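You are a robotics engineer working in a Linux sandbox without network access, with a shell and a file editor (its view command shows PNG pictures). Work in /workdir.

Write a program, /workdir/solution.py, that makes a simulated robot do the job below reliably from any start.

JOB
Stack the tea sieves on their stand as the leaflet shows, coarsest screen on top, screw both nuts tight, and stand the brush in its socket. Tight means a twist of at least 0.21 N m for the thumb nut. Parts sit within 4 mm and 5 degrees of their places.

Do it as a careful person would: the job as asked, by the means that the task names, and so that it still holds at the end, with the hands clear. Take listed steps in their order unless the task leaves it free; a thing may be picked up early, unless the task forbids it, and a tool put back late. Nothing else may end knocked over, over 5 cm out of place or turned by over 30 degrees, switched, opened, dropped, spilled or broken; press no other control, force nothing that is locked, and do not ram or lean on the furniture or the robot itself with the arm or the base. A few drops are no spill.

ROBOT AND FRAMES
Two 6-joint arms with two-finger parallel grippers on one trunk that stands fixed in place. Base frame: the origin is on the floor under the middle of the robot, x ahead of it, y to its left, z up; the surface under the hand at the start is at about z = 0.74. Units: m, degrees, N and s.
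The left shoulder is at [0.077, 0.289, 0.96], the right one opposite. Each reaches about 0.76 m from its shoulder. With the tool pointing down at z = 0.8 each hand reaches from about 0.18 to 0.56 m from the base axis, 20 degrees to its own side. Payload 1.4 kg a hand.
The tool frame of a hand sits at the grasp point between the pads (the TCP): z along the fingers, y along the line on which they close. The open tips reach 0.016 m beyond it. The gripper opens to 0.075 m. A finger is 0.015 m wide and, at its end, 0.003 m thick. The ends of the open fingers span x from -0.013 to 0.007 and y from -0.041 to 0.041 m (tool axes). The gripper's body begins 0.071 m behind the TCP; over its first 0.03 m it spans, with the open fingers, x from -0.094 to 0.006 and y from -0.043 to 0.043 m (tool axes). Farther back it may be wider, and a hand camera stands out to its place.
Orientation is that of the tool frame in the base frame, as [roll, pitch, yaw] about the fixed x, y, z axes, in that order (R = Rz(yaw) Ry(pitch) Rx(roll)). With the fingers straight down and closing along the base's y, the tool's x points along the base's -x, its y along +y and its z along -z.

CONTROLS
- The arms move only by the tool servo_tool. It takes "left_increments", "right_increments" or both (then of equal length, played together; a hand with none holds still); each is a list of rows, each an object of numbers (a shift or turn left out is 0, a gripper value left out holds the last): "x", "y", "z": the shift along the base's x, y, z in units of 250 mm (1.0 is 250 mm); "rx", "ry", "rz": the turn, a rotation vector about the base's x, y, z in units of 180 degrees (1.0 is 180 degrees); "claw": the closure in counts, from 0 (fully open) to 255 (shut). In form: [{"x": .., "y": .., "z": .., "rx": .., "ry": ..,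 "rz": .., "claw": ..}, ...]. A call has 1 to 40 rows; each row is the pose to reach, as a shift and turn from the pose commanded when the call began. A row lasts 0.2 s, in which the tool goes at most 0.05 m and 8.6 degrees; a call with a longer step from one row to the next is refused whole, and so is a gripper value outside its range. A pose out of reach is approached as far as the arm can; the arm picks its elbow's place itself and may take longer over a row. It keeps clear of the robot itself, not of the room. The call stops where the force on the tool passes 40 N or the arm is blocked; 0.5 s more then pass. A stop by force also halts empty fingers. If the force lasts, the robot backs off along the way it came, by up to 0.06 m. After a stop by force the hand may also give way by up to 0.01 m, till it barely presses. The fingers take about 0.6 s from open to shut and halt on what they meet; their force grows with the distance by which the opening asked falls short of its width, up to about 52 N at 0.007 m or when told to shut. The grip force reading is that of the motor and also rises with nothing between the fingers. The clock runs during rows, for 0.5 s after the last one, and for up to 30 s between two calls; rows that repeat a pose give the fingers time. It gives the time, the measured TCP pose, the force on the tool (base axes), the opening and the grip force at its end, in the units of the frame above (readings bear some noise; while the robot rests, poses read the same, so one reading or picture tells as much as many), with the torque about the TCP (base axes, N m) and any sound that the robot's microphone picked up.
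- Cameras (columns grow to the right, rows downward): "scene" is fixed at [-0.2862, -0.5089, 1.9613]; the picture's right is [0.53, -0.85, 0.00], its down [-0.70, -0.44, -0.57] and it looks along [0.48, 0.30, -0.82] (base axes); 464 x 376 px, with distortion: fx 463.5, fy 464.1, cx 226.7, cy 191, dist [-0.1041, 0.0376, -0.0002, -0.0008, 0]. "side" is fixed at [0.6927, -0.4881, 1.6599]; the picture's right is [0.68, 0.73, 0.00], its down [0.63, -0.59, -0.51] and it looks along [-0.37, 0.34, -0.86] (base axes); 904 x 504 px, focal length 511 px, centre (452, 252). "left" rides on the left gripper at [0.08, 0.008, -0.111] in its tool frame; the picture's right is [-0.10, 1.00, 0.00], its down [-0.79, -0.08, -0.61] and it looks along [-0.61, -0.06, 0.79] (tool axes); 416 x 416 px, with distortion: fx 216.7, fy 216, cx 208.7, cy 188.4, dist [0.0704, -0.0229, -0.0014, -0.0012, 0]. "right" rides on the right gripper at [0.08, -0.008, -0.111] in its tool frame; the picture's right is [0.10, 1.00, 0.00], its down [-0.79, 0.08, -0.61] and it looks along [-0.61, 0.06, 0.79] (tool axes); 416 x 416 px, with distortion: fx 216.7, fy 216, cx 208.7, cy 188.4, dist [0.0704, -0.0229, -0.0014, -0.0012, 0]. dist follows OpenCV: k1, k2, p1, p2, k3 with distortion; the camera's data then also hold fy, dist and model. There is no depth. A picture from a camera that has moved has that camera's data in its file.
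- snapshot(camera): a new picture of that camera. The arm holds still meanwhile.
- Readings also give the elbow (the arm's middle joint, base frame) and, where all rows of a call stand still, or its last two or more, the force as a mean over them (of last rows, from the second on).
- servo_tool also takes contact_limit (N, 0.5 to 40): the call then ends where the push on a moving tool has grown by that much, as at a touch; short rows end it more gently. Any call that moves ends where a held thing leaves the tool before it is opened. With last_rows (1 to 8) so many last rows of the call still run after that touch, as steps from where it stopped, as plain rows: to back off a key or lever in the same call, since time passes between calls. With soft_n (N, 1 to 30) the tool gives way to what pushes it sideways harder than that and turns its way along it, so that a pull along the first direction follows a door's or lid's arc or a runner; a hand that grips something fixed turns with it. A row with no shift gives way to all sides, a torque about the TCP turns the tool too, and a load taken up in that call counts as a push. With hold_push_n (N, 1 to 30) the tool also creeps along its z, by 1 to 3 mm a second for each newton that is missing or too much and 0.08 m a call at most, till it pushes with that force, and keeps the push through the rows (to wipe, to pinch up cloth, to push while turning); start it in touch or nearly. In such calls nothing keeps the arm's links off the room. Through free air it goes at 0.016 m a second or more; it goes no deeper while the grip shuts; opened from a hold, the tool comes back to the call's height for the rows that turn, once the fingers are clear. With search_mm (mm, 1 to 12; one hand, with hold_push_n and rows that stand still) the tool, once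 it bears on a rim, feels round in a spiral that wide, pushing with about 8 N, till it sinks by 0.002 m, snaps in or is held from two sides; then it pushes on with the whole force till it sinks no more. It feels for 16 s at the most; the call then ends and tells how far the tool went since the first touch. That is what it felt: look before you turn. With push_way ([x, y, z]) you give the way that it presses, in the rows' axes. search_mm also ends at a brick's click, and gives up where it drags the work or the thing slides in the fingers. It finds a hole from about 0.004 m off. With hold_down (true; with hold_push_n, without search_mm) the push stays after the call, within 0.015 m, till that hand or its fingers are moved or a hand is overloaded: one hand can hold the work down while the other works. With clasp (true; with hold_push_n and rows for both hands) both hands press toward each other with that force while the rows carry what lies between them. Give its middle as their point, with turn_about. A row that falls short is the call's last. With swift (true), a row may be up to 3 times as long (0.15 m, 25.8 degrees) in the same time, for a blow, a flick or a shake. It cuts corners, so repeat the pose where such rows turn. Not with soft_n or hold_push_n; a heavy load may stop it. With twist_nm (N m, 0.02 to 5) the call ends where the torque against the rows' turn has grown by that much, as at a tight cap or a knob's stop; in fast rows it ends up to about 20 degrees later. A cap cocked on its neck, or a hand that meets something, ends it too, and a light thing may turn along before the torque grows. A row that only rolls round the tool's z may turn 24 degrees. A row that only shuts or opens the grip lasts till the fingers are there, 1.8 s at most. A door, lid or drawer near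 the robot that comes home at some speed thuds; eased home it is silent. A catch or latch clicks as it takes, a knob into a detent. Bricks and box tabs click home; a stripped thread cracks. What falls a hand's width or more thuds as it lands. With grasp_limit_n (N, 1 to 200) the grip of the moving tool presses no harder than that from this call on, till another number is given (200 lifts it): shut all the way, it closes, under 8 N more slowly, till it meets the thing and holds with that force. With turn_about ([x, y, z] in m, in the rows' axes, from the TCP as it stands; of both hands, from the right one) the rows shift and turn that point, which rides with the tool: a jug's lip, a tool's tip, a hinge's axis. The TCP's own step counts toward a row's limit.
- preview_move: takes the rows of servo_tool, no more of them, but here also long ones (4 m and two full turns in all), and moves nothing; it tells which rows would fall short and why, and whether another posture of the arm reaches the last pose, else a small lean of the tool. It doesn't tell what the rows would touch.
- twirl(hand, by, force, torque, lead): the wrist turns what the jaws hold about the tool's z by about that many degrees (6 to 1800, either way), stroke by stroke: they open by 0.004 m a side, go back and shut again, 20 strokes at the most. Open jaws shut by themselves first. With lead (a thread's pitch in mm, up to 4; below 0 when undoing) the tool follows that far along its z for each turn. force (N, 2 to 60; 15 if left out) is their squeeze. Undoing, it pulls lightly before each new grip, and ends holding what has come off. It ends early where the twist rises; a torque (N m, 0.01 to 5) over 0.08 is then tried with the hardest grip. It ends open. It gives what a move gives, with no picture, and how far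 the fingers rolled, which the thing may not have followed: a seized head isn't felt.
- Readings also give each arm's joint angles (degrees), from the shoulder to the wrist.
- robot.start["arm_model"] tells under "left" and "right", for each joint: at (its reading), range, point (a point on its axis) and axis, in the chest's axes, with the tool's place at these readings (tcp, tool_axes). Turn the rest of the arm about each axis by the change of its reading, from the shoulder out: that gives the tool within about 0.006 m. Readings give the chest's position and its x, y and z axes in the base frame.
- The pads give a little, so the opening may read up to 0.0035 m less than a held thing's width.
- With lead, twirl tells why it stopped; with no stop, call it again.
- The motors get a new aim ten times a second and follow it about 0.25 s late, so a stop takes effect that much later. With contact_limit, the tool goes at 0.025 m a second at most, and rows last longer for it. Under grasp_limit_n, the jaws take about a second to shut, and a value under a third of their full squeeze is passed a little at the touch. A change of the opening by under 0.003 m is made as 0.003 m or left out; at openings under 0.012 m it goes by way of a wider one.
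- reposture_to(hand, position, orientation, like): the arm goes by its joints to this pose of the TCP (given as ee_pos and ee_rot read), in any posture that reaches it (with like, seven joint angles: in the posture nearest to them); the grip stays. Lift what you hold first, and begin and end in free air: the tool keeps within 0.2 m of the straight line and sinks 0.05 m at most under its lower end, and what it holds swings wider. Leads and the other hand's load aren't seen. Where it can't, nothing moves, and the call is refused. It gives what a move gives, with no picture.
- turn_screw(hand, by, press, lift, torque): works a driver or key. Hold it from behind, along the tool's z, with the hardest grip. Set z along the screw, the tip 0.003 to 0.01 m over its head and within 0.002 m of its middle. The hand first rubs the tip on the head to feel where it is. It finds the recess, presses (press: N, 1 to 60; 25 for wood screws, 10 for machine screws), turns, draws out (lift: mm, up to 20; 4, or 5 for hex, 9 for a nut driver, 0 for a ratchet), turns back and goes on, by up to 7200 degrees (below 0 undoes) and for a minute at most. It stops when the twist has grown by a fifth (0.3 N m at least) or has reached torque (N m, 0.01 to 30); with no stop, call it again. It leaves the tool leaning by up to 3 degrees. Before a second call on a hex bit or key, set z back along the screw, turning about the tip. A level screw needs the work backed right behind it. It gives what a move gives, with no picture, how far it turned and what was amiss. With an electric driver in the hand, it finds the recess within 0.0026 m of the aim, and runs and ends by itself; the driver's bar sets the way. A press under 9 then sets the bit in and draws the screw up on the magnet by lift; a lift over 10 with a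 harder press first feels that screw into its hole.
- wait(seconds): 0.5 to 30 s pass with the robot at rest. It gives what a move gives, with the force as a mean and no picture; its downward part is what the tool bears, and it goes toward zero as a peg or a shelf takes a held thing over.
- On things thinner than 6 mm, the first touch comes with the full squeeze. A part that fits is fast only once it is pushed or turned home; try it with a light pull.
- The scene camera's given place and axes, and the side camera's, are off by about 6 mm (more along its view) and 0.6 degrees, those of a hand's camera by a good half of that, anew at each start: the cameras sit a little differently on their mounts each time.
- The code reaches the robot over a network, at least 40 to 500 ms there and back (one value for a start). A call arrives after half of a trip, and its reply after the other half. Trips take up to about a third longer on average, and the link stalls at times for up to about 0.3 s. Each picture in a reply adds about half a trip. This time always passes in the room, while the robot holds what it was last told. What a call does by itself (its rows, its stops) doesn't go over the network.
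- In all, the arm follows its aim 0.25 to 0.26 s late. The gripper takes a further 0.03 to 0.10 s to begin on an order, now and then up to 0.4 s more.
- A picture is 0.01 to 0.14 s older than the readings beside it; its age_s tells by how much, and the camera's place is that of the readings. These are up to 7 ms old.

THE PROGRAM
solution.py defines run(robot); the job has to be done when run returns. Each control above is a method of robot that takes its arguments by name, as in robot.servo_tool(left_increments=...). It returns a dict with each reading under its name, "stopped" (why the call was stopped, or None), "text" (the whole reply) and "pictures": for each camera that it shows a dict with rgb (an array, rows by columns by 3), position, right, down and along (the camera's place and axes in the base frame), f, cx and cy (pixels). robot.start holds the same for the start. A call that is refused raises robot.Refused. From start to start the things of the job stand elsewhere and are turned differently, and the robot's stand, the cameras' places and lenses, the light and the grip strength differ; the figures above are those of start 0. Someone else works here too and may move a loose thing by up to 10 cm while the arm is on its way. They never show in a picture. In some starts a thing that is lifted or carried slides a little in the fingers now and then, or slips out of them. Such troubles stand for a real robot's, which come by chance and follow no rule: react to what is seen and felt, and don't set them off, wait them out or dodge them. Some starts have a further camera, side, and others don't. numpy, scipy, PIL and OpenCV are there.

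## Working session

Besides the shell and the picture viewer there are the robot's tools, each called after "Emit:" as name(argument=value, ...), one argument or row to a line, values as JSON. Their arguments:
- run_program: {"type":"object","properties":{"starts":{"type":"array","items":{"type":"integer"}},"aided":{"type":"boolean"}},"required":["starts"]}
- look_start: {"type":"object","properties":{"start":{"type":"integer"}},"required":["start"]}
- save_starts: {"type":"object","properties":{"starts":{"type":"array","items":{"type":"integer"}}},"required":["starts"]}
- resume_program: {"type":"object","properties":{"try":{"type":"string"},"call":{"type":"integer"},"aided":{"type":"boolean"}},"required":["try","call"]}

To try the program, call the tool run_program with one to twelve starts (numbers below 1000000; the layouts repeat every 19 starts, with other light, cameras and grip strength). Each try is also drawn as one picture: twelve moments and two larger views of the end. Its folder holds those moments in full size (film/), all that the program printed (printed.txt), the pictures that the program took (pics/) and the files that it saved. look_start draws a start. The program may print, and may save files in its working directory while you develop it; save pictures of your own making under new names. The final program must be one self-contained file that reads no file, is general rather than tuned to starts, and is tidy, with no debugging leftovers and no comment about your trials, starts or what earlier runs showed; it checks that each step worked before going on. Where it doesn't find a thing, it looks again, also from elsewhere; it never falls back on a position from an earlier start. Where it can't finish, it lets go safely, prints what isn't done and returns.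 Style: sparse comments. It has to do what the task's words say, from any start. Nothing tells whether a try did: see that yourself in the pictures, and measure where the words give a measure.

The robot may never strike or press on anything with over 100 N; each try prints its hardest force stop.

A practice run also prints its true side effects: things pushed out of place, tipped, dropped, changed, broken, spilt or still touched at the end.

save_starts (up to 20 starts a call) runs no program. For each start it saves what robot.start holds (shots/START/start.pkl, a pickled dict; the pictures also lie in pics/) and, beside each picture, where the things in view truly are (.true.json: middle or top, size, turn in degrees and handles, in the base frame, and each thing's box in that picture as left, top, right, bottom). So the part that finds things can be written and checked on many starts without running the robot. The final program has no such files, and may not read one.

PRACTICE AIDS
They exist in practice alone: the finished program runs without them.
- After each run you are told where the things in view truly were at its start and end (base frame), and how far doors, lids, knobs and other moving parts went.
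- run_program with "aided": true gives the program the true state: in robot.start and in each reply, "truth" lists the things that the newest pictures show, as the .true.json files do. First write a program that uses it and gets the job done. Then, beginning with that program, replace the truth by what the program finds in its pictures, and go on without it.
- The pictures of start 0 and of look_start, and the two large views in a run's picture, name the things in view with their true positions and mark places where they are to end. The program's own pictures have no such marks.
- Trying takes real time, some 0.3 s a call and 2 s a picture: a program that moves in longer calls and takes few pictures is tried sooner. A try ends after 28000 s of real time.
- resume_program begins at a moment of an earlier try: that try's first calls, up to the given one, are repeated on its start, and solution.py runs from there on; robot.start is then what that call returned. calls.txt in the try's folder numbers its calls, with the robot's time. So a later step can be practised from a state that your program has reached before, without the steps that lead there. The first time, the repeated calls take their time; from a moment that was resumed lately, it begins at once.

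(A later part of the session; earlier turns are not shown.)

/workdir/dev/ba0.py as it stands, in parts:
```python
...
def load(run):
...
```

```bash
cd /workdir; cat src/c_vision.py src/d_world.py
```

```text
# ---------------------------------------------------------------- pictures

MARK_SPACING = 3.5
RANDOM = np.random.default_rng(0)


def camera_pose(shot):
    axes = np.stack([shot["right"], shot["down"], shot["along"]], 1)
    return rigid(shot["position"], Rotation.from_matrix(axes).as_matrix())


class Picture:
    def __init__(self, shot):
        self.focal = np.array([shot["f"], shot.get("fy", shot["f"])])
        self.centre = np.array([shot["cx"], shot["cy"]])
        self.lens = np.array(shot.get("dist", np.zeros(5)), float)
        self.lab = cv2.cvtColor(np.asarray(shot["rgb"], np.float32) / 255, cv2.COLOR_RGB2Lab)
        self.smooth = cv2.GaussianBlur(self.lab, (0, 0), 0.6)
        self.clear = np.zeros(self.lab.shape[:2], np.uint8)
        self.clear[3:-3, 3:-3] = 1
        self.slopes = {}

    def project(self, p):
        z = np.maximum(p[..., 2], 0.001)
        x, y = np.clip(p[..., 0] / z, -1.6, 1.6), np.clip(p[..., 1] / z, -1.6, 1.6)
        k1, k2, p1, p2 = self.lens[:4]
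        r = x * x + y * y
        g = 1 + r * (k1 + r * k2)
        return np.stack([x * g + 2 * p1 * x * y + p2 * (r + 2 * x * x),
                         y * g + p1 * (r + 2 * y * y) + 2 * p2 * x * y], -1) * self.focal + self.centre

    def index(self, uv):
        rows, columns = self.clear.shape
        i = np.rint(uv).astype(np.int32)
        return np.clip(i[..., 1], 0, rows - 1) * columns + np.clip(i[..., 0], 0, columns - 1)

    def shows(self, p):
        return (self.clear.ravel()[self.index(self.project(p))] > 0) & (p[..., 2] > 0.03)

    def blind(self, p, pad):
        """Leaves out the hull of some points."""
        hull = cv2.convexHull(np.rint(self.project(p)).astype(np.int32))
        cv2.fillPoly(self.clear, [hull], 0)
        cv2.polylines(self.clear, [hull], True, 0, 2 * pad + 1)

    def edges_at(self, T, marks):
        """Pixels and outward normals of a part's marks at poses T in the camera's frame."""
        R = np.swapaxes(T[..., :3, :3], -1, -2)
        p = marks[:, :3] @ R + T[..., None, :3, 3]
        uv = self.project(p)
        along = unit(self.project(p + 0.0005 * marks[:, 3:6] @ R) - uv)
        return uv, np.stack([-along[..., 1], along[..., 0]], -1)

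    def likeness(self, T, marks, blur):
        """How well the picture's slopes agree with a part's edges at each of the poses T."""
        if blur not in self.slopes:
            soft = cv2.GaussianBlur(self.lab, (0, 0), blur)
            g = np.concatenate([cv2.Sobel(soft, -1, 1, 0), cv2.Sobel(soft, -1, 0, 1)], -1) * (blur * 2.5 / 8)
            g *= self.clear[..., None] / (np.linalg.norm(g, axis=-1, keepdims=True) + 7)
            self.slopes[blur] = g.reshape(-1, 6)
        uv, n = self.edges_at(T, marks)
        g, n = self.slopes[blur][self.index(uv)], n.astype(np.float32)
        inward = -(g[..., :3] * n[..., :1] + g[..., 3:] * n[..., 1:])
        fit = np.einsum("nmc,mc->nm", inward, marks[:, 6:9].astype(np.float32))
        fit *= np.abs(fit) / (np.linalg.norm(inward, axis=-1) + 0.02)
        plain = ~marks[:, 6:9].any(1)
        if plain.any():
            g, n = g[:, plain], n[:, plain]
            along = g[..., :3] * n[..., 1:] - g[..., 3:] * n[..., :1]
            fit[:, plain] = np.linalg.norm(inward[:, plain], axis=-1) - np.linalg.norm(along, axis=-1)
        number = marks[:, 9].astype(int)
        weight = np.bincount(number)[number] ** -0.5
        return fit @ (weight / weight.sum())

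    def nearest_edges(self, uv, n, colours, reach):
        """Offsets along the normals to the best edge of each colour, and its strength."""
        steps = np.arange(-reach - 1, reach + 1.01, 0.5)
        line = uv[:, None] + n[:, None] * steps[:, None]
        across = np.stack([-n[:, 1], n[:, 0]], -1)[:, None]
        profile = np.mean([cv2.remap(self.smooth, (line + across * k).astype(np.float32), None, cv2.INTER_LINEAR,
                                     borderMode=cv2.BORDER_REPLICATE) for k in (-1.2, 0, 1.2)], 0)
        step = profile[:, :-2] - profile[:, 2:]
        s = np.where(colours.any(1)[:, None], np.einsum("msc,mc->ms", step, colours), np.linalg.norm(step, axis=2))
        steps = steps[2:-2]
        peak = np.where((s[:, 1:-1] >= s[:, :-2]) & (s[:, 1:-1] >= s[:, 2:]), np.maximum(s[:, 1:-1], 0), 0)
        j, i = (peak * np.exp(-(steps / reach) ** 2)).argmax(1), np.arange(len(uv))
        a, b, c = s[i, j], s[i, j + 1], s[i, j + 2]
        return steps[j] + np.clip(0.25 * (a - c) / np.minimum(a - 2 * b + c, -1e-6), -0.5, 0.5), peak[i, j]

    def sensitivity(self, T, marks, n):
        """Pixels that each mark moves along its normal for a small twist of the part."""
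        p = apply(T, marks[:, :3])
        uv = self.project(p)
        g = np.stack([((self.project(p + 1e-5 * e) - uv) * n).sum(1) for e in T[:3, :3].T], -1) / 1e-5
        return np.c_[g, np.cross(marks[:, :3], g)]


def thinned(marks, most):
    return marks[np.linspace(0, len(marks) - 1, min(most, len(marks))).astype(int)]


def draw_twists(covariance, count):
    value, axes = np.linalg.eigh(covariance)
    return RANDOM.standard_normal((count, 6)) * np.sqrt(np.maximum(value, 0)) @ axes.T


def best_twist(picture, T, marks, covariance):
    """Searches from coarse to fine, within the covariance, for the twist that fits the part to the picture."""
    marks = thinned(marks[marks[:, 10] > 0], 110)
    A = picture.sensitivity(T, marks, picture.edges_at(T, marks)[1])
    seen = A.T @ A / len(A)
    pixels = np.sqrt(np.trace(seen @ covariance))
    if pixels < 0.7:
        return np.zeros(6)
    stiffness = np.linalg.inv(covariance)
    tries = np.r_[np.zeros((1, 6)), 1.3 * draw_twists(covariance, int(np.clip(40 * pixels ** 2, 200, 2500)))]
    for blur in (4, 2.5, 2.5, 1.5, 1.5, 1, 1):
        if blur > max(pixels, 1):
            continue
        doubt = np.einsum("ni,ij,nj->n", tries, stiffness, tries)
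        best = tries[np.argsort(0.004 * doubt - picture.likeness(T @ twist(tries), marks, blur))[:12]]
        near = np.linalg.inv(stiffness + seen * 6 / blur ** 2)
        tries = np.r_[best, np.repeat(best, 25, 0) + draw_twists(near, 25 * len(best))]
    return best[0]


class Match:
    """The fit of a part's edges to a picture, as evidence on the twist from its expected pose T."""

    def __init__(self, picture, T, covariance, marks_at):
        self.quality, self.likeness, self.count, self.surprise = 0.0, 0.0, 0, np.inf
        self.expected, marks = T, marks_at(T)
        if marks[:, 10].sum() < 10:
            return
        x = best_twist(picture, T, marks, covariance)
        if np.abs(x[:3]).max() > 0.001 or np.abs(x[3:]).max() > 0.02:
            marks = marks_at(T @ twist(x))
            if marks[:, 10].sum() < 10:
                return
        own = marks[:, 9:10] == np.unique(marks[:, 9])
        bias = np.hypot(0.25, 0.00015 * picture.focal[0] / np.linalg.norm(T[:3, 3]))
        for reach in (3, 2, 2, 1.5):
            uv, n = picture.edges_at(T @ twist(x), marks)
            offset, strength = picture.nearest_edges(uv, n, marks[:, 6:9], reach)
            A = picture.sensitivity(T @ twist(x), marks, n)
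            wanted, miss = offset + A @ x, offset
            for _ in range(3):
                w = np.clip(strength / 4, 0, 1) ** 2 / (1 + (miss / (0.35 * reach)) ** 2) ** 2 / 0.5 ** 2
                # Each edge may lie a little off as a whole, which caps what it can tell.
                shared = own * w[:, None]
                share = shared.T / (shared.sum(0) + bias ** -2)[:, None]
                weighted = A.T * w - (A.T @ shared) @ share
                self.information, self.pull = weighted @ A, weighted @ wanted
                x = covariance @ np.linalg.solve(np.eye(6) + self.information @ covariance, self.pull)
                miss = wanted - A @ x
                miss = miss - own @ (share @ miss)
        self.twist, self.count, self.marks, self.miss = x, len(marks), marks, wanted - A @ x
        self.weight = w
        clear = marks[:, 10] > 0
        self.quality = float(np.mean((np.clip(strength / 2 - 0.3, 0, 1) * (np.abs(self.miss) < 0.7 + bias))[clear]))
        self.likeness = float(picture.likeness((T @ twist(x))[None], marks[clear], 1)[0])
        self.surprise = float(x @ np.linalg.solve(covariance, x))

    def chi_square(self, covariance):
        """How much worse the edges fit if the pose is held to the given covariance."""
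        x = covariance @ np.linalg.solve(np.eye(6) + self.information @ covariance, self.pull)
        d = x - self.twist
        return float(x @ np.linalg.solve(covariance, x) + d @ self.information @ d)


# ---------------------------------------------------------------- what is known of the arms and the parts

PARTS = ("stand", "pan", "ring", "ring", "ring", "fine screen", "medium screen", "coarse screen", "lid", "bar",
         "nut", "nut", "brush in holder")
SHAPE_ERROR = spread(0.15, 0.1)
DRIFT = spread(0.7, 0.2)
JOLT = spread(4, 4)


class Frame:
    """A pose that hangs on a parent's, with six slots in the world's Kalman filter."""

    def __init__(self, world, parent=None, local=np.eye(4), covariance=spread(0, 0)):
        self.world, self.slots = world, world.allot(self, 6)
        self.hang(parent, local, covariance)

    def hang(self, parent, local, covariance):
        self.parent, self.local = parent, local
        self.world.P[self.slots], self.world.P[:, self.slots] = 0, 0
        self.doubt(covariance)

    def doubt(self, covariance):
        self.world.P[self.slots, self.slots] += covariance

    def pose(self):
        return self.parent.pose() @ self.local if self.parent else self.local

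    def place(self):
        return self.pose()[:3, 3]

    def jacobian(self):
        J = self.parent.jacobian() if self.parent else np.zeros((6, len(self.world.P)))
        J[:, self.slots] += adjoint(self.pose())
        return J

    def absorb(self, change):
        self.local = self.local @ twist(change)


class Linkage:
    """The true tool pose for a reading: joint offsets, the mount's shift and tilt, and sag."""

    def __init__(self, world, hand, reading):
        self.world, self.hand, self.slots = world, hand, world.allot(self, 15)
        self.errors = np.r_[np.zeros(9), np.radians([0, -0.65, 0, 0.25, 0, 0.3])]
        deviation = np.r_[np.radians([0.6] * 3 + [2.8] * 3), 0.01, 0.005, 0.005, np.radians([0.4] * 3 + [0.25] * 3)]
        world.P[self.slots, self.slots] = np.diag(deviation ** 2)
        self.q = joints(hand, reading)

    def bends(self, q, e):
        upper, fore, last = np.sin([q[..., 1], q[..., 1] + q[..., 2] - ELBOW_BEND, q[..., 1:4].sum(-1)])
        sag = e[..., 12:] * np.stack([upper + 0.7 * fore, fore, last], -1)
        return e[..., :6] + sag @ np.eye(6)[1:4]

    def mount(self, e):
        base = rigid(arm_base(self.hand))
        return base @ twist(e[..., 6:12]) @ inverse(base)

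    def pose(self, e=None):
        e = self.errors if e is None else e
        return self.mount(e) @ forward(self.hand, self.q + self.bends(self.q, e))

    def joints_for(self, T):
        q = joints(self.hand, inverse(self.mount(self.errors)) @ T)
        return q - self.bends(q - self.errors[:6], self.errors)

    def jacobian(self):
        J = np.zeros((6, len(self.world.P)))
        J[:, self.slots] = untwist(self.pose(self.errors + 1e-5 * np.eye(15)) @ inverse(self.pose())).T / 1e-5
        return J

    def absorb(self, change):
        self.errors = self.errors + change


class Tool(Frame):
    def __init__(self, world, hand, start):
        self.hand, self.reading, self.opening = hand, read_pose(start, hand), start[hand + "_grip_width"]
        super().__init__(world, Linkage(world, hand, self.reading), np.eye(4), DRIFT)
        self.mount = inverse(self.reading) @ camera_pose(start["pictures"][hand])
        self.camera = Frame(world, self, self.mount, spread((3, 3, 4), 0.35))
        self.fingers = Thing(world, "fingers", open_fingers(), self)
        self.finger_looks = 0

    def read(self, reading):
        """Takes a new reading; the part of the error that no model explains fades with the way gone."""
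        step = untwist(inverse(self.reading) @ reading)
        self.reading, self.parent.q = reading, joints(self.hand, reading)
        keep = np.exp(-np.linalg.norm(step[:3]) / 0.06 - np.linalg.norm(step[3:]) / 0.3)
        self.local = twist(keep * untwist(self.local))
        self.world.P[self.slots] *= keep
        self.world.P[:, self.slots] *= keep
        self.doubt((1 - keep ** 2) * DRIFT)

    def joints_for(self, T):
        return self.parent.joints_for(T @ inverse(self.local))


class Thing(Frame):
    def __init__(self, world, name, shape, parent=None):
        super().__init__(world, parent)
        self.name, self.shape = name, shape
        self.known = self.ever = self.seen = self.missed = False
        self.match = None

    def move_to(self, parent, covariance):
        self.hang(parent, inverse(parent.pose()) @ self.pose() if parent else self.pose(), covariance)


class World:
    def __init__(self, start):
        self.P, self.owners = np.zeros((0, 0)), []
        self.tools = {hand: Tool(self, hand, start) for hand in HANDS}
        self.things = [Thing(self, name, SHAPES[name]) for name in PARTS]
        self.stand, self.back = self.things[0], 0.0

    def allot(self, owner, size):
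        self.P = np.pad(self.P, (0, size))
        self.owners.append(owner)
        return slice(len(self.P) - size, len(self.P))

    def known(self):
        return [thing for thing in self.things if thing.known]

    def picture(self, hand, shot):
        tool, picture = self.tools[hand], Picture(shot)
        tool.read(camera_pose(shot) @ inverse(tool.mount))
        picture.tool = tool
        if tool.opening > OPEN - 0.002 and tool.finger_looks < 3:
            tool.finger_looks += 1
            self.fuse(picture, tool.fingers, self.compare(picture, tool.fingers))
        to_camera = inverse(tool.camera.local)
        for side in (1, -1):
            for rows in (FINGER[:3], FINGER[2:]):
                picture.blind(apply(to_camera, [(x, side * (tool.opening / 2 + y), z) for z, back, thick in rows
                                                for x in (back, FINGER_FRONT) for y in (0, thick)]), 3)
        picture.clear[int(picture.project(apply(to_camera, [-0.094, 0, -0.046]))[1]):] = 0
        return picture

    def marks(self, picture, thing, T):
        """The marks of a thing that the camera can see if it lies at T in the camera's frame."""
        eye = inverse(T)[:3, 3]
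        marks = thing.shape.outline(eye, MARK_SPACING * np.linalg.norm(eye) / picture.focal[0])
        marks = marks[picture.shows(apply(T, marks[:, :3]))]
        if thing is picture.tool.fingers:
            return marks
        marks = marks[~thing.shape.hides(eye, marks[:, :3], -0.0004)]
        camera = picture.tool.camera.pose()
        for other in self.known():
            if other is not thing and len(marks):
                back = inverse(other.pose()) @ camera
                marks = marks[~other.shape.hides(back[:3, 3], apply(back @ T, marks[:, :3]), 0.001)]
        return marks

    def relation(self, picture, thing):
        camera, T = picture.tool.camera, thing.pose()
        return inverse(camera.pose()) @ T, adjoint(inverse(T)) @ (thing.jacobian() - camera.jacobian())

    def expected(self, picture, thing):
        T, H = self.relation(picture, thing)
        return T, H @ self.P @ H.T + SHAPE_ERROR

    def compare(self, picture, thing, more=0.0):
        T, covariance = self.expected(picture, thing)
        return Match(picture, T, covariance + more, lambda T: self.marks(picture, thing, T))

    def share_shown(self, picture, thing):
        """The share of a thing's outline that is in the picture and not behind something else."""
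        T = self.relation(picture, thing)[0]
        eye = inverse(T)[:3, 3]
        if T[2, 3] < 0 or np.linalg.norm(eye) > 0.5:
            return 0.0
        whole = thing.shape.outline(eye, MARK_SPACING * np.linalg.norm(eye) / picture.focal[0])
        return len(self.marks(picture, thing, T)) / max(1, np.sum(~thing.shape.hides(eye, whole[:, :3], -0.0004)))

    def fuse(self, picture, thing, match):
        """An iterated Kalman update with a match."""
        if match.count == 0:
            return
        done = np.zeros(len(self.P))
        for _ in range(3):
            T, H = self.relation(picture, thing)
            shared = self.P @ H.T
            gain = shared @ np.linalg.inv(np.eye(6) + match.information @ (H @ shared + SHAPE_ERROR))
            change = gain @ (match.pull - match.information @ (untwist(inverse(match.expected) @ T) - H @ done))
            for owner in self.owners:
                owner.absorb((change - done)[owner.slots])
            small, done = np.abs(change - done).max() < 0.002, change
            if small:
                break
        self.P = self.P - gain @ match.information @ shared.T
        self.P = (self.P + self.P.T) / 2

    def track(self, picture):
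        """Fits all known things in the picture, the stand first, and notes which are not where they were."""
        shown = {thing: self.share_shown(picture, thing) for thing in self.known()}
        for thing in self.things:
            thing.seen, thing.missed, thing.match = False, False, None
        for thing in sorted(shown, key=lambda thing: -shown[thing] * thing.shape.radius):
            if shown[thing] < 0.12:
                continue
            match = self.compare(picture, thing)
            if match.count and (match.quality < 0.8 or match.surprise > 20) and shown[thing] > 0.3:
                jolted = self.compare(picture, thing, JOLT)
                if (jolted.quality > max(match.quality + 0.05 * (match.surprise < 20) - 0.02, 0.7)
                        and jolted.likeness > 0.6 * thing.shape.sure):
                    match = jolted
                    if match.chi_square(self.expected(picture, thing)[1]) > 20:
                        thing.doubt(JOLT)
                    match.surprise = 0
            thing.match = match
            thing.seen = match.quality > 0.6 and match.surprise < 30 and match.likeness > 0.4 * thing.shape.sure
            thing.missed = not thing.seen and shown[thing] > 0.6 and match.count >= 15
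            if thing.seen:
                self.fuse(picture, thing, match)

    def discover(self, picture):
        """Looks over the whole picture for the things that aren't known."""
        absent = set()
        for thing in sorted(self.things, key=lambda thing: thing.name == "pan"):
            if not thing.known and thing.shape not in absent and (self.stand.ever or thing is self.stand):
                if not self.recognise(picture, thing):
                    absent.add(thing.shape)

    def recognise(self, picture, thing):
        shape, before = thing.shape, thing.local
        step = 0.003 if shape.radius < 0.02 else 0.005 if shape.round else 0.007
        wide = 4 if shape.round else 12
        covariance = spread((wide, wide, 3 if thing.ever else 0.7), (0.3, 0.3, 0 if shape.round else 5))
        found = []
        for score, T in self.candidates(picture, thing, picture.tool.place(), 0.3, step)[:4]:
            for yaw in (0, np.pi) if thing is self.stand else (0,):
                thing.hang(None, T @ rigid(R=turn(2, yaw)), covariance)
                match = self.compare(picture, thing) if score > 0.3 * shape.sure else None
                if (match and match.quality > 0.85 and match.likeness > shape.sure and match.count >= 15
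                        and self.share_shown(picture, thing) > 0.6 and not self.is_ring(picture, thing)):
                    found.append((match.likeness + match.quality, thing.local, match))
        if not found:
            thing.hang(None, before, covariance)
            return False
        _, T, thing.match = max(found, key=lambda entry: entry[0])
        thing.hang(None, T, covariance + spread((100, 100, 0), (0, 0, 0 if shape.round else 30)))
        self.fuse(picture, thing, thing.match)
        self.back = max(self.back, thing.place()[0] + 0.09)
        thing.known = thing.ever = thing.seen = True
        return True

    def is_ring(self, picture, thing):
        """Whether what looks like the pan shows a ring's ledge."""
        if thing.name != "pan":
            return False
        shape, thing.shape = thing.shape, SHAPES["ring"]
        match = self.compare(picture, thing, spread((10, 10, 0), 0))
        thing.shape = shape
        return match.quality > 0.85 and match.likeness > SHAPES["ring"].sure

    def candidates(self, picture, thing, centre, reach, step=0.005):
        """The likeliest upright poses for a thing on the table within reach of a point."""
        shape, camera = thing.shape, picture.tool.camera.pose()
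        grid = np.arange(-reach, reach, step)
        p = np.stack(np.meshgrid(centre[0] + grid, centre[1] + grid, TABLE + shape.rest), -1).reshape(-1, 3)
        local = apply(inverse(camera), p + UP * min(shape.height, 0.03))
        p = p[picture.shows(local) & (np.linalg.norm(local, axis=1) < 0.5)]
        for other in self.known():
            if other.parent is None:
                local = apply(inverse(other.pose()), p + UP * 0.005)
                p = p[np.hypot(local[:, 0], local[:, 1]) > other.shape.radius if other.shape.round
                      else other.shape.solids[0].distance(local) > 0.005]
        if len(p) == 0:
            return []
        away = p - camera[:3, 3]
        if shape.round:
            eye = np.array([-np.median(np.hypot(away[:, 0], away[:, 1])), 0, -away[0, 2]])
            marks = shape.outline(eye, 0.003)
            marks = marks[~shape.hides(eye, marks[:, :3], -0.0004)]
            yaw = np.arctan2(away[:, 1], away[:, 0])
        else:
            marks = Shape(0, 0, [Line(e.a, e.b, e.out, e.colour) for e in shape.edges[:4]], []).outline(UP, 0.005)
            p, yaw = np.repeat(p, 3, 0), RANDOM.uniform(0, np.pi, 3 * len(p))
        marks, x = thinned(marks[marks[:, 10] > 0], 48), np.c_[p, yaw]
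        for blur, keep, jitter in ((2.5 if shape.round else 5, 150, 0.003), (2.5, 60, 0.002), (1.5, 40, 0.001), (1, 40, 0)):
            score = np.concatenate([picture.likeness(inverse(camera) @ rigid(part[:, :3], turn(2, part[:, 3])), marks, blur)
                                    for part in np.array_split(x, len(x) // 4000 + 1)])
            order, chosen = np.argsort(-score)[:3000], []
            while len(order) and len(chosen) < 6:
                near = np.linalg.norm(x[order, :2] - x[order[0], :2], axis=1) < min(shape.radius, 0.04)
                chosen.append(order[near][:keep // 6])
                order = order[~near]
            best = [(score[i[0]], rigid(x[i[0], :3], turn(2, x[i[0], 3]))) for i in chosen]
            x = np.repeat(x[np.concatenate(chosen)], 12, 0)
            x = x + RANDOM.standard_normal(x.shape) * jitter * (1, 1, 0, 0 if shape.round else 15)
        return best
```

```bash
cd /workdir; cat src/e_plan.py src/f_hand.py
```

```text
# ---------------------------------------------------------------- room for the hands

def hand_balls(opening):
    """Balls (x, y, z, radius) that fill the fingers, the gripper's body, the wrist and the camera."""
    balls = []
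    for z, back, r, n in ((0.0145, -0.004, 0.0017, 2), (0.009, -0.01, 0.002, 3), (0.003, -0.016, 0.0022, 4),
                          (-0.004, -0.022, 0.0027, 5), (-0.012, -0.028, 0.0035, 5), (-0.021, -0.035, 0.005, 5),
                          (-0.032, -0.048, 0.007, 5), (-0.044, -0.08, 0.01, 5)):
        balls += [(x, s * (opening / 2 + r), z, r) for x in np.linspace(back + r, FINGER_FRONT - r, n) for s in (1, -1)]
    root = max(opening / 2 + 0.01, 0.031)
    balls += [(x, y, -0.06, 0.014) for x in np.linspace(-0.083, -0.005, 5) for y in (root, -root)]
    balls += [(x, 0, -0.06, 0.014) for x in (-0.083, -0.063)]
    balls += [(x, y, -0.086, 0.018) for x in np.linspace(-0.079, -0.009, 4) for y in (-0.028, 0, 0.028)]
    balls += [(-0.044, 0, z, r) for z, r in ((-0.125, 0.034), (-0.166, 0.04), (-0.21, 0.045))]
    balls += [(x, 0, -0.123, 0.01) for x in (0.0, 0.02, 0.04, 0.06)] + [(0.086, y, -0.12, 0.018) for y in (0.008, -0.008)]
    return np.array(balls)


def load_balls(thing, grip):
    """Balls that fill a held thing, in the tool's frame; grip is the thing's pose there."""
    balls = np.concatenate([solid.balls() for solid in thing.shape.solids if solid.balls().size])
    return np.c_[apply(grip, balls[:, :3]), balls[:, 3]]


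class Room:
    """Where a hand can be: joint limits and the gaps to the table, the parts and what stands behind them."""

    def __init__(self, world, hand, opening, load=None, without=()):
        self.tool, self.balls = world.tools[hand], hand_balls(opening)
        if load is not None:
            self.balls = np.r_[self.balls, load]
        self.things = [(inverse(thing.pose()), thing.shape) for thing in world.things
                       if thing.ever and thing not in without and not isinstance(thing.parent, Tool)]
        self.back = world.back

    def ease(self, poses):
        """Degrees to the nearest joint limit."""
        q = self.tool.joints_for(poses)
        return np.degrees(np.minimum(q - JOINT_LOW, JOINT_HIGH - q).min(-1))

    def gaps(self, poses, balls=None):
        """The gap around each ball at each pose, up to 0.03."""
        balls = self.balls if balls is None else balls
        p = balls[:, :3] @ np.swapaxes(poses[:, :3, :3], 1, 2) + poses[:, None, :3, 3]
        floor = TABLE + np.where(balls[:, 3] > 0.008, 0.012, 0.002)
        gap = np.minimum(p[..., 2] - floor, self.back + 0.3 * (p[..., 2] - TABLE) - p[..., 0])
        for to_thing, shape in self.things:
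            local, reach = apply(to_thing, p), balls[:, 3] + 0.03
            near = (local[..., 2] < shape.height + reach) & (np.hypot(local[..., 0], local[..., 1]) < shape.radius + reach)
            if near.any():
                gap[near] = np.minimum(gap[near], np.min([s.distance(local[near]) for s in shape.solids], 0))
        return np.minimum(gap - balls[:, 3], 0.03)

    def gap(self, poses):
        return self.gaps(poses).min(1)

    def route(self, start, goal, margin=0.012):
        """Poses to pass from start to goal, joined by free straight ways, or None."""
        ends = np.array([start, goal])
        end_gap, least_ease = self.gap(ends), min(1.0, self.ease(ends).min() - 0.5)

        def free(poses):
            away = np.linalg.norm(poses[:, None, :3, 3] - ends[:, :3, 3], axis=-1)
            need = np.minimum((end_gap - 0.002 + 0.1 * away).min(1), margin)
            ok = self.ease(poses) > least_ease
            ok[ok] = self.gap(poses[ok]) > need[ok]
            return ok

        if free(between(start, goal, 0.008)).all():
            return [goal]
        nodes = []
        for end, other in (ends, ends[::-1]):
            home = unit((arm_base(self.tool.hand) - end[:3, 3]) * (1, 1, 0))
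            tipped = Rotation.from_rotvec(np.cross(UP, home) * 0.25).as_matrix() @ end[:3, :3]
            ways = (home, unit(end[:3, 0] * (1, 1, 0)))
            for up, back, R in itertools.product((0, 0.025, 0.05, 0.09, 0.14, 0.19), (0, 0.05, 0.1, 0.17),
                                                 (end[:3, :3], other[:3, :3], tipped)):
                nodes += [rigid(end[:3, 3] + up * UP + back * way, R) for way in ways[:1 + (back > 0)]]
        nodes = np.array(nodes)
        nodes = np.r_[ends, nodes[free(nodes)]]
        angle = np.arccos(np.clip((np.einsum("aij,bij->ab", nodes[:, :3, :3], nodes[:, :3, :3]) - 1) / 2, -1, 1))
        cost = np.linalg.norm(nodes[:, None, :3, 3] - nodes[:, :3, 3], axis=-1) + 0.1 * angle + 0.04
        cost[angle > 2.4] = np.inf
        # Hops between the two ends' neighbourhoods are tried high up first.
        cost *= 1 + 4 * np.maximum(0, TABLE + 0.2 - np.minimum(nodes[:, None, 2, 3], nodes[:, 2, 3]))
        checked = set()
        for _ in range(500):
            before = dijkstra(cost, indices=1, return_predecessors=True)[1]
            if before[0] < 0:
                return None
            path = [0]
            while path[-1] != 1:
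                path.append(before[path[-1]])
            for a, b in zip(path, path[1:]):
                if (a, b) not in checked:
                    if not free(between(nodes[a], nodes[b], 0.008)).all():
                        cost[a, b] = cost[b, a] = np.inf
                        break
                    checked.add((a, b))
            else:
                return list(nodes[path[1:]])
        return None

    def worth(self, poses, heights, watched):
        """How comfortable it is to come straight down to each pose, with a point of the tool's frame in clear sight.

        Below 0 it can't be done."""
        ease = np.min([self.ease(raised(poses, h)) for h in (min(heights), max(heights))], 0)
        worth = np.minimum((ease - 1) / 12, 1)
        bulk = np.clip((-self.balls[:, 2] - 0.02) / 0.035, 0, 1)
        for h in heights:
            ok = worth > 0
            room = (self.gaps(raised(poses[ok], h)) - 0.0005 - 0.0035 * bulk) / (0.002 + 0.02 * bulk)
            worth[ok] = np.minimum(worth[ok], room.min(1))
        sight = np.linspace(self.tool.camera.local[:3, 3], watched, 9)[:-3]
        ok = worth > 0
        worth[ok] *= 0.4 + 20 * np.maximum(self.gaps(raised(poses[ok], heights[1]), np.c_[sight, np.zeros(6)]).min(1), 0)
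        return worth


# ---------------------------------------------------------------- moving a hand

class Trouble(Exception):
    """A step didn't work."""


class Hand:
    """One arm, moved by the true poses of its tool."""

    def __init__(self, robot, world, name):
        self.robot, self.world, self.name, self.tool = robot, world, name, world.tools[name]
        self.aim, self.reply, self.asked = self.tool.reading, robot.start, OPEN
        self.load = None

    def pose(self):
        return self.tool.pose()

    def room(self, opening=None, without=()):
        load = load_balls(self.load, self.load.local) if self.load else None
        return Room(self.world, self.name, self.tool.opening if opening is None else opening, load, without)

    def play(self, aims, opening=None, **options):
        """Runs through commanded poses; tells whether it got to the last one."""
        for first in range(0, len(aims), 40):
            rows = []
            for T in aims[first:first + 40]:
                step = np.r_[(T - self.aim)[:3, 3] / 0.25, rotvec(T @ inverse(self.aim)) / np.pi]
                rows.append(dict(zip(("x", "y", "z", "rx", "ry", "rz"), step.tolist())))
                if opening is not None:
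                    rows[-1]["claw"] = int(round(255 * (1 - min(opening, OPEN) / OPEN)))
            self.note(self.robot.servo_tool(**{self.name + "_increments": rows}, **options))
            self.aim = T
            if self.reply["stopped"] or any("out of reach" in key for key in self.reply):
                self.aim = self.tool.reading
                return False
        return True

    def note(self, reply):
        self.reply = reply
        self.tool.opening = reply[self.name + "_grip_width"]
        self.tool.read(read_pose(reply, self.name))

    def command(self, T, lag=0.0):
        """The pose to command so as to get to T, keeping a share of the present lag."""
        behind = joints(self.name, self.aim) - self.tool.parent.q
        q = self.tool.joints_for(T) + lag * behind
        return forward(self.name, np.clip(q, JOINT_LOW, JOINT_HIGH))

    def glide(self, T, step=0.03, lag=0.0, opening=None, **options):
        way = between(self.aim, self.command(T, lag), step, 7)
        return self.play([*way, way[-1]], opening, **options)

    def miss(self, T):
        return T[:3, 3] - self.pose()[:3, 3]

    def settle(self, T, within=0.0006, tries=3):
        """Nudges the tool towards T till it is there sideways and nearly so in height."""
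        for _ in range(tries):
            if np.linalg.norm(self.miss(T) * (1, 1, 0.4)) < within:
                return
            self.glide(T, 0.01, lag=1.0)

    def travel(self, T, opening=None):
        route = self.room(max(self.tool.opening, opening or 0)).route(self.pose(), T)
        if route is None:
            raise Trouble("no free way for the %s hand" % self.name)
        for via in route:
            if not self.glide(via, opening=opening):
                raise Trouble("the %s hand was stopped on its way" % self.name)

    def grip(self, opening, force=200):
        self.play([self.aim] * 2, opening, grasp_limit_n=force)

    def look(self):
        shot = self.robot.snapshot(camera=self.name)["pictures"][self.name]
        picture = self.world.picture(self.name, shot)
        self.world.track(picture)
        return picture
```

```bash
cd /workdir; cat dev/g0.py dev/devrun.py dev/m1.py dev/rp.py dev/lib.py dev/t5.py dev/t7.py build.sh
```

```text
# ---------------------------------------------------------------- the job

PLATE, PITCH, SKIRT, LEDGE = 0.01, 0.035, 0.007, 0.0113
RIMS = PLATE + 0.03 + PITCH * np.arange(4)
AZIMUTHS = np.radians(np.arange(-170, 180, 10))
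VIEWS = (((0.38, 0.12, 1.0), -35, 15), ((0.3, 0.12, 0.98), 0, 0), ((0.37, 0.36, 1.0), 5, 12),
         ((0.22, 0.12, 0.97), -20, -10), ((0.25, 0.33, 1.0), -10, 3), ((0.46, 0.22, 0.98), -15, 25))
PARK = ((0.28, 0.42, 1.0), -10, 10)


def view_pose(hand, view):
    p, azimuth, tilt = view
    return rigid(np.multiply(p, (1, SIDE[hand], 1)), pointing(azimuth * SIDE[hand], tilt))


class Grasp:
    """The tool's pose on an upright part, the opening to come with and the width it should then read."""

    def __init__(self, p, tilt, opening, width, liking=0.0):
        self.pose, self.opening, self.width = rigid(p, pointing(0, tilt)), opening, width
        self.liking = liking - abs(tilt - 20) / 40


def grasps(thing):
    name, top = thing.name, thing.shape.height
    tilts = (14, 22, 30, 36, 42)
    if name in ("pan", "ring"):
        return [Grasp((-0.006, side * 0.049, top - 0.002), tilt, 0.022, 0.004) for tilt in tilts for side in (1, -1)]
    if name.endswith("screen"):
        return [Grasp((-0.005, 0, 0.0235), tilt, 0.03, 0.0126) for tilt in tilts]
    if name == "lid":
        return [Grasp((-0.005, 0, 0.031), tilt, 0.032, 0.0152) for tilt in tilts]
    if name == "bar":
        return [Grasp((x - 0.006, 0, 0.012), tilt, 0.054, 0.038, -3 * abs(x)) for tilt in tilts for x in (-0.03, 0, -0.05, 0.03)]
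    if name == "nut":
        return [Grasp((-0.005, 0, 0.02), tilt, 0.042, 0.029) for tilt in tilts]
    return [Grasp((-0.004, 0, 0.055), tilt, 0.034, 0.0136) for tilt in tilts]


class Seat:
    """Where a part belongs on the stand, and how far above that it begins to enter."""

    def __init__(self, z, entry, at=(0, 0)):
        self.local, self.entry = rigid((*at, z)), entry


def turnings(thing):
    return rigid(R=turn(2, AZIMUTHS if thing.shape.round else np.array([0, np.pi])))


def upright(T):
    return rigid(T[:3, 3], turn(2, yaw_of(T)))


class Job:
    def __init__(self, robot):
        self.world = World(robot.start)
        self.hands = {name: Hand(robot, self.world, name) for name in HANDS}
        self.stand = self.world.stand

    def survey(self):
        for view in VIEWS:
            for hand in self.hands.values():
                hand.glide(view_pose(hand.name, view))
                self.world.discover(hand.look())
            if all(thing.known for thing in self.world.things):
                break
        for hand in self.hands.values():
            hand.glide(view_pose(hand.name, PARK))

    def options(self, hand, thing, base, grasp, heights):
        poses = base @ turnings(thing) @ grasp.pose
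        without = () if np.allclose(base[:3, 3], thing.place()) else (thing,)
        worth = Room(self.world, hand.name, grasp.opening, without=without).worth(poses, heights, apply(inverse(grasp.pose), UP * thing.shape.height))
        heading = unit(-poses[:, :2, 0])
        return poses, np.where(worth > 0, worth + 0.3 * (1 + heading @ unit(base[:2, 3] - arm_base(hand.name)[:2])), -9)

    def choose(self, thing, seat):
        best = (0, None, None, None)
        for hand in self.hands.values():
            for grasp in grasps(thing):
                picks, a = self.options(hand, thing, upright(thing.pose()), grasp, (0, 0.015, 0.04))
                if a.max() < 0:
                    continue
                _, b = self.options(hand, thing, self.stand.pose() @ seat.local, grasp, np.linspace(0, seat.entry + 0.02, 3))
                worth = 2 + min(a.max(), b.max()) + 0.3 * b.max() + grasp.liking
                if worth > best[0]:
                    best = (worth, hand, grasp, picks[a.argmax()])
        print(thing.name, round(best[0], 2), best[1] and best[1].name, best[2] and np.round([*best[2].pose[:3, 3], 180 - tilt_of(best[2].pose)], 3))
        return best[1:]

    def pick(self, hand, thing, grasp, pose):
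        def target():
            T = upright(thing.pose())
            options = T @ (rigid(R=turn(2, yaw_of(pose) - yaw_of(T @ grasp.pose)))[None] if thing.shape.round else turnings(thing)) @ grasp.pose
            return options[np.argmax(options[:, :3, 0] @ pose[:3, 0])]
        hand.travel(raised(pose, 0.04), grasp.opening)
        hand.look()
        hand.glide(raised(target(), 0.018), 0.01)
        hand.settle(raised(target(), 0.018), 0.001)
        hand.look()
        hand.glide(target(), 0.006, lag=1.0)
        hand.settle(target(), 0.001, 2)
        print('  at grasp', np.round(hand.miss(target()) * 1e3, 1), thing.seen)
        hand.grip(0, 30)
        if thing.name == "brush in holder":
            thing.shape = SHAPES["brush"]
        G = adjoint(inverse(thing.pose()) @ hand.pose())
        thing.move_to(hand.tool, G @ spread((2, 1.5, 1.5), (2.5, 3, 3)) @ G.T)
        hand.load = thing
        before = thing.local
        hand.glide(raised(hand.pose(), 0.04), 0.01)
        hand.look()
        print('  held', hand.tool.opening, hand.reply[hand.name + '_grasp_force'], thing.seen, thing.match and round(thing.match.quality, 2),
              np.round((thing.local - before)[:3, 3] * 1e3, 1), round(tilt_of(thing.pose()), 1))

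    def holding_over(self, hand, thing, seat, near):
        """The tool pose nearest in bearing to near at which the held thing sits in its seat."""
        base = self.stand.pose() @ seat.local
        T = base @ inverse(thing.local)
        if thing.shape.round:
            M = near[:3, :3] @ T[:3, :3].T
            return turned_about(T, base[:3, 3], turn(2, np.arctan2(M[1, 0] - M[0, 1], M[0, 0] + M[1, 1])))
        options = base @ turnings(thing) @ inverse(thing.local)
        return options[np.argmax(options[:, :3, 0] @ near[:3, 0])]

    def offset(self, thing, seat):
        return (inverse(self.stand.pose() @ seat.local) @ thing.pose())

    def put(self, hand, thing, seat, grasp, keep=False):
        held = Grasp((0, 0, 0), 0, grasp.opening, grasp.width)
        held.pose = inverse(thing.local)
        poses, worth = self.options(hand, thing, self.stand.pose() @ seat.local, held, np.linspace(0, seat.entry + 0.02, 3))
        for k in np.argsort(-worth)[:6]:
            near = poses[k]
            if hand.room().route(hand.pose(), raised(near, seat.entry + 0.02)): break
            print('no route', k)
        print('  place az', round(np.degrees(yaw_of(near) - np.pi)) % 360, round(worth[k], 2))
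        target = lambda h: raised(self.holding_over(hand, thing, seat, near), h)
        def say(what):
            T = self.offset(thing, seat)
            print('  ', what, np.round(T[:3, 3] * 1e3, 1), 'tilt', round(tilt_of(T), 1), 'q', thing.match and round(thing.match.quality, 2), self.stand.match and round(self.stand.match.quality, 2), hand.reply[hand.name + '_ft_force'], truth_near(hand, thing))
        hand.travel(target(seat.entry + 0.02))
        thing.doubt(spread(0.3, 0.4))
        hand.look(); say('over')
        hand.glide(target(seat.entry + 0.004), 0.006)
        hand.settle(target(seat.entry + 0.004))
        hand.look(); say('near')
        hand.settle(target(seat.entry + 0.003), 0.0005)
        hand.glide(target(-0.002), 0.004, lag=1.0)
        thing.doubt(spread(0.5, 1)); hand.tool.doubt(DRIFT)
        hand.look(); say('down')
        if keep: return
        hand.grip(grasp.opening)
        hand.load = None
        thing.move_to(self.stand, spread((1.5, 1.5, 3), 2))
        hand.glide(raised(hand.pose(), seat.entry + 0.03), 0.01)
        hand.look(); say('left')

    def install(self, thing, seat, keep=False):
        hand, grasp, pose = self.choose(thing, seat)
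        for other in self.hands.values():
            if other is not hand and np.linalg.norm(other.miss(view_pose(other.name, PARK))) > 0.02:
                other.travel(view_pose(other.name, PARK))
        self.pick(hand, thing, grasp, pose)
        self.put(hand, thing, seat, grasp, keep)
        return hand

    def steps(self):
        t = self.world.things
        yield t[1], Seat(PLATE, 0.006)
        for k in range(3):
            yield t[2 + k], Seat(RIMS[k] - SKIRT, SKIRT)
            yield t[5 + k], Seat(RIMS[k] - SKIRT + LEDGE, 0.042 - LEDGE)
        yield t[8], Seat(RIMS[3] - SKIRT, SKIRT)
        yield t[9], Seat(0.149, 0.022)


def truth_near(hand, thing):
    tr = hand.reply.get('truth') or []
    key = thing.name.split()[0]
    tr = [t for t in tr if key in t['name'] and 'tray' not in t['name']]
    if not tr: return None
    t = min(tr, key=lambda t: np.linalg.norm(np.array(t['centre']) - thing.place() - UP * thing.shape.height / 2))
    return t['centre'], t['yaw'], t['tilt']


import pickle, io, time, traceback, sys
class Logged:
    def __init__(s, robot):
        s.robot, s.start, s.Refused, s.log, s.marks = robot, robot.start, robot.Refused, [('start', {}, robot.start)], {}
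    def __getattr__(s, name):
        def call(**kw):
            r = getattr(s.robot, name)(**kw); s.log.append((name, kw, r)); return r
        return call
class _P(pickle.Pickler):
    def persistent_id(s, o):
        if isinstance(o, Logged) or type(o).__name__ == 'Replay': return ('robot',)
        if isinstance(o, type) and globals().get(o.__name__) is o and o.__name__ != 'Rotation': return ('class', o.__name__)
        if isinstance(o, Shape):
            for k, v in SHAPES.items():
                if v is o: return ('shape', k)
def freeze(job):
    f = io.BytesIO(); _P(f).dump((job, RANDOM.bit_generator.state)); return f.getvalue()
def thaw(data, robot):
    class U(pickle.Unpickler):
        def persistent_load(s, i): return robot if i[0] == 'robot' else globals()[i[1]] if i[0] == 'class' else SHAPES[i[1]]
    job, RANDOM.bit_generator.state = U(io.BytesIO(data)).load()
    return job
def run(robot):
    R = Logged(robot); t0 = time.time()
    try: main(R)
    except Exception: traceback.print_exc(file=sys.stdout)
    finally:
        pickle.dump((R.log, R.marks), open('log.pkl', 'wb')); print('calls', len(R.log) - 1, 'real', round(time.time() - t0))
def mark(R, job):
    R.marks[len(R.log) - 1] = freeze(job); print('mark', len(R.log) - 1)
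def resumed(R, run, call):
    return thaw(pickle.load(open(f'/workdir/runs/{run}/log.pkl', 'rb'))[1][call], R)
def main(R):
    np.set_printoptions(precision=3, suppress=True)
    job = Job(R); job.survey(); t = job.world.things
    if abs(R.start['truth'][0]['centre'][1] - 0.011) < 0.0006:
        for thing, seat in job.steps():
            mark(R, job); job.install(thing, seat)
        mark(R, job); return
    mark(R, job); job.install(t[9], Seat(0.147, 0.023))
    mark(R, job); nut = t[10]; seat = Seat(0.166, 0.004, STUDS[1])
    hand = job.install(nut, seat, keep=True); mark(R, job)
    axis = (job.stand.pose() @ seat.local)[:3, 3]; T0 = hand.pose(); h = hand.name
    def tell(w): print(w, truth_near(hand, nut), hand.reply[h + '_ft_force'], hand.reply[h + '_wrist_torque'], hand.tool.opening, hand.reply['stopped'], [(x['centre'][:2], x['yaw']) for x in hand.reply['truth'] if 'stand' in x['name']], hand.reply.get('sound'))
    arc = lambda a, b, dz: [hand.command(raised(turned_about(T0, axis, turn(2, np.radians(x))), dz)) for x in np.linspace(a, b, int(abs(b - a) / 7) + 2)[1:]]
    hand.play(arc(0, -30, -.002)); tell('first')
    for k in range(8):
        hand.grip(0.04); hand.play(arc(-30, 30, -.001)); tell('  back')
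        hand.grip(0, 15); hand.play(arc(30, -30, -.002)); tell('turn')
    hand.grip(0.04); hand.look(); mark(R, job)
"""Replays a run with its own solution.py: rp.py RUN [first call] [last call] [scale] -> tmp/a.png; env CODE=file replays other code."""
import sys,os,pickle,io,contextlib
sys.path.insert(0,'/workdir/dev')
from mont import montage, write
RUN=sys.argv[1]; arg=lambda k,d: float(sys.argv[k]) if len(sys.argv)>k else d
FIRST,LAST,SCALE=int(arg(2,0)),int(arg(3,1e6)),arg(4,1.3)
_src=open(os.environ.get('CODE',f'/workdir/runs/{RUN}/solution.py')).read()
exec(compile(_src,'solution.py','exec'))
np.set_printoptions(precision=2,suppress=True,linewidth=170)
_lib=open('/workdir/dev/lib.py').read(); exec(_lib[_lib.index('NAME='):])
LOG,MARKS=pickle.load(open(f'/workdir/runs/{RUN}/log.pkl','rb'))
class End(BaseException): pass
class Replay:
    Refused=type('Refused',(Exception,),{})
    def __init__(s): s.start=LOG[0][2]; s.log=[LOG[0]]; s.marks={}
    def __getattr__(s,name):
        def call(**kw):
            k=len(s.log)
            if k>=len(LOG) or k>LAST: raise End()
            if LOG[k][0]!=name: print('DIVERGED at',k,name,LOG[k][0]); raise End()
            s.log.append(LOG[k]); return LOG[k][2]
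        return call
R=Replay(); IMS=[]; LB=[]; SNAPS=[]
_track=World.track
def track(w,pic,*a,**k):
    r=_track(w,pic,*a,**k); k=len(R.log)-1; globals()['W']=w
    if k>=FIRST and LOG[k][0]=='snapshot':
        shot=LOG[k][2]['pictures'][LOG[k][1]['camera']]
        IMS.append(overlay(w,pic,shot['rgb'],SCALE,rows=262) if not os.environ.get('RAW') else cv2.resize((255*(shot['rgb'][:262]/255)**.7).astype(np.uint8),None,fx=SCALE,fy=SCALE,interpolation=cv2.INTER_CUBIC)); LB.append(k)
        if 'HOOK' in globals(): HOOK(w,pic,k)
        if os.environ.get('V'): print(' @',k,' '.join(f'{t.name}:{t.match.quality:.2f}/{t.match.likeness:.2f}/{t.match.surprise:.0f}/{t.match.count}{"" if t.seen else "!"}' for t in w.things if t.match and t.match.count))
    return r
World.track=track
if os.environ.get('HOOK'): exec(open(os.environ['HOOK']).read())
try:
    with contextlib.redirect_stdout(io.StringIO() if os.environ.get('Q') else sys.stdout): main(R)
except End: pass
except Trouble as e: print('Trouble',e)
if 'DONE' in globals(): DONE()
if IMS and not os.environ.get('NOPIC'): write('/workdir/tmp/a.png',montage(IMS[-int(os.environ.get('N',12)):],int(1700//(416*SCALE)),1,LB[-int(os.environ.get('N',12)):]))
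import glob,os,sys,pickle,time
sys.path.insert(0,'/workdir/dev')
from mont import montage, write
open('/workdir/tmp/_all.py','w').write(''.join(open(f).read() for f in sorted(glob.glob('/workdir/src/*.py'))))
exec(compile(open('/workdir/tmp/_all.py').read(),'/workdir/tmp/_all.py','exec'))
np.set_printoptions(precision=2,suppress=True,linewidth=170)
NAME={'sieve stand':'stand','catch pan':'pan','sieve ring':'ring','sieve lid':'lid','clamp bar':'bar','thumb nut':'nut','screen brush':'brush in holder'}
def truths(tr):
    return [(NAME.get(t['name'],t['name']),rigid([*t['centre'][:2],t['foot_top_z'][0]],turn(2,np.radians(t['yaw'])))) for t in tr if NAME.get(t['name'],t['name']) in SHAPES]
def overlay(w,pic,rgb,s=2,things=None,rows=280,gamma=.7):
    im=cv2.resize((255*(rgb/255)**gamma).astype(np.uint8),None,fx=s,fy=s,interpolation=cv2.INTER_CUBIC)
    cs,_=cv2.findContours(pic.clear,cv2.RETR_LIST,cv2.CHAIN_APPROX_SIMPLE)
    cv2.drawContours(im,[(c*s).astype(np.int32) for c in cs],-1,(255,0,255),1)
    for t in things or w.known():
        T=w.relation(pic,t)[0]; m=w.marks(pic,t,T)
        for p in pic.project(apply(T,m[:,:3])): cv2.circle(im,tuple(np.round(((p+.5)*s-.5)*8).astype(int)),5,(0,255,255),-1,cv2.LINE_AA,3)
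    return im[:int(rows*s)]
exec(open('/workdir/dev/lib.py').read())
def errors(w,tr):
    E=tr[0][1]@inverse(w.stand.pose()); out=[]
    for t in w.things:
        if not t.known: out.append(t.name+':?'); continue
        p=apply(E,t.place()); out.append('%.1f'%(1e3*min(np.linalg.norm(p-T[:3,3]) for n,T in tr if n==t.name)))
    return ' '.join(out)
Q=[]
for s in sys.argv[1:]:
    L=pickle.load(open(f'runs/004_start{s}/log.pkl','rb')); w=World(L[0][2]); tr=truths(L[0][2]['truth'])
    snaps=[(e[1]['camera'],e[2]['pictures'][e[1]['camera']]) for e in L if e[0]=='snapshot']; t0=time.time(); msg=[]
    for k in (4,5,12,13,0,1,2,3,6,7,8,9,10,11):
        h,shot=snaps[k]; pic=w.picture(h,shot); w.track(pic); n=len(w.known()); w.discover(pic)
        Q.extend((t.name,t.match.quality,t.match.likeness,t.match.surprise) for t in w.things if t.seen); msg.append(str(len(w.known()))+''.join(f'[{t.name} q{t.match.quality:.2f} l{t.match.likeness:.2f} s{t.match.surprise:.0f} n{t.match.count}{"!" if t.missed else ""}]' for t in w.things if t.match and t.match.count and not t.seen))
    print(s,round(time.time()-t0),' '.join(msg)); print('    ',errors(w,tr),'| stand',(w.stand.place()-tr[0][1][:3,3])*1e3)

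for n in dict.fromkeys(PARTS):
    A=np.array([q[1:] for q in Q if q[0]==n]); print(n,len(A),np.percentile(A[:,0],[2,10,50]),np.percentile(A[:,1],[2,10,50]),np.percentile(A[:,2],[50,90,99]))
exec(open('/workdir/dev/lib.py').read()); exec(open('dev/g0.py').read())
class Rb: pass
for s in map(int,sys.argv[1:]):
    st=pickle.load(open(f'shots/{s}/start.pkl','rb')); r=Rb(); r.start=st; job=Job(r); w=job.world
    import json
    tr={}
    for f in glob.glob(f'shots/{s}/pics/*.true.json'):
        d=json.load(open(f)); d=d if isinstance(d,list) else d['things']
        for t in d: tr[(t['name'],round(t['centre'][0],2),round(t['centre'][1],2))]=t
    tr=truths(tr.values())
    for t in w.things:
        names=[n for n,T in tr]
        if t.name in names: t.hang(None,tr.pop(names.index(t.name))[1],spread(1,1)); t.known=t.ever=True; w.back=max(w.back,t.place()[0]+.09)
    print('== start',s,w.stand.place(),len(w.known())); t0=time.time()
    for t,seat in job.steps():
        if t.known: job.choose(t,seat)
        t.hang(w.stand,seat.local,spread(1,1))
    print(time.time()-t0)
#!/bin/sh
# usage: build.sh out extra...
out=$1; shift
cat src/*.py "$@" > $out
```

View /workdir/start0/pics/000_side.png

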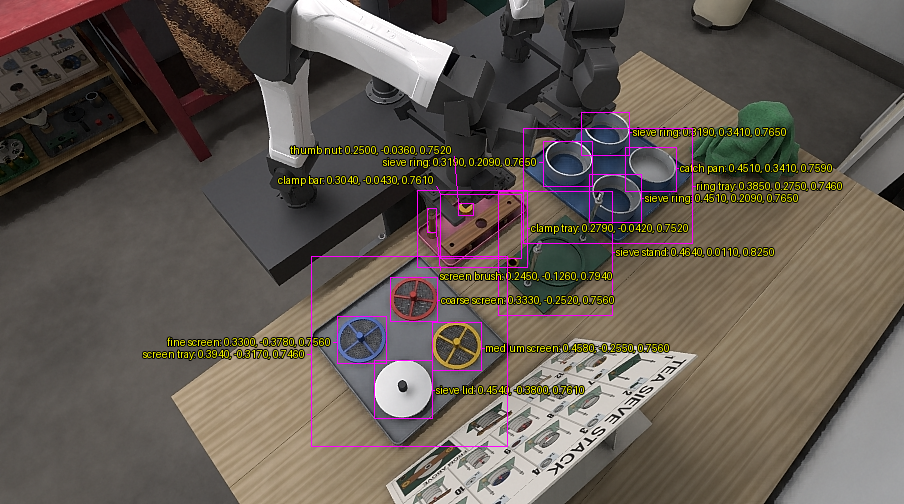

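View /workdir/start0/pics/000_scene.png

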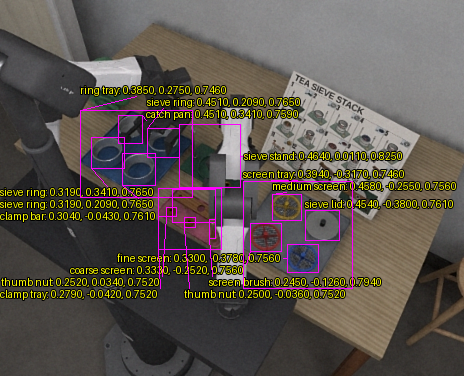

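```bash
cd /workdir; cat > tmp/x.py <<'E'
import cv2,numpy as np
a=cv2.imread('shots/0/pics/000_side.png') if False else None
import glob; print(glob.glob('shots/0/pics/*'))
import pickle
st=pickle.load(open('shots/0/start.pkl','rb'))
s=st['pictures']['side']['rgb']; c=st['pictures']['scene']['rgb']
g=lambda im:(255*(im/255)**.55).astype(np.uint8)
A=cv2.resize(g(s[0:320,170:620]),None,fx=2,fy=2,interpolation=cv2.INTER_CUBIC)
B=cv2.resize(g(c[56:376,0:400]),None,fx=2,fy=2,interpolation=cv2.INTER_CUBIC)
cv2.imwrite('tmp/a.png',np.hstack([A,B])[...,::-1])
E
python3 tmp/x.py
```

```text
['shots/0/pics/000_scene.png', 'shots/0/pics/000_left.json', 'shots/0/pics/000_left.png', 'shots/0/pics/000_side.true.json', 'shots/0/pics/000_scene.json', 'shots/0/pics/000_scene.true.json', 'shots/0/pics/000_right.true.json', 'shots/0/pics/000_right.png', 'shots/0/pics/000_left.true.json', 'shots/0/pics/000_side.json', 'shots/0/pics/000_right.json', 'shots/0/pics/000_side.png']
```

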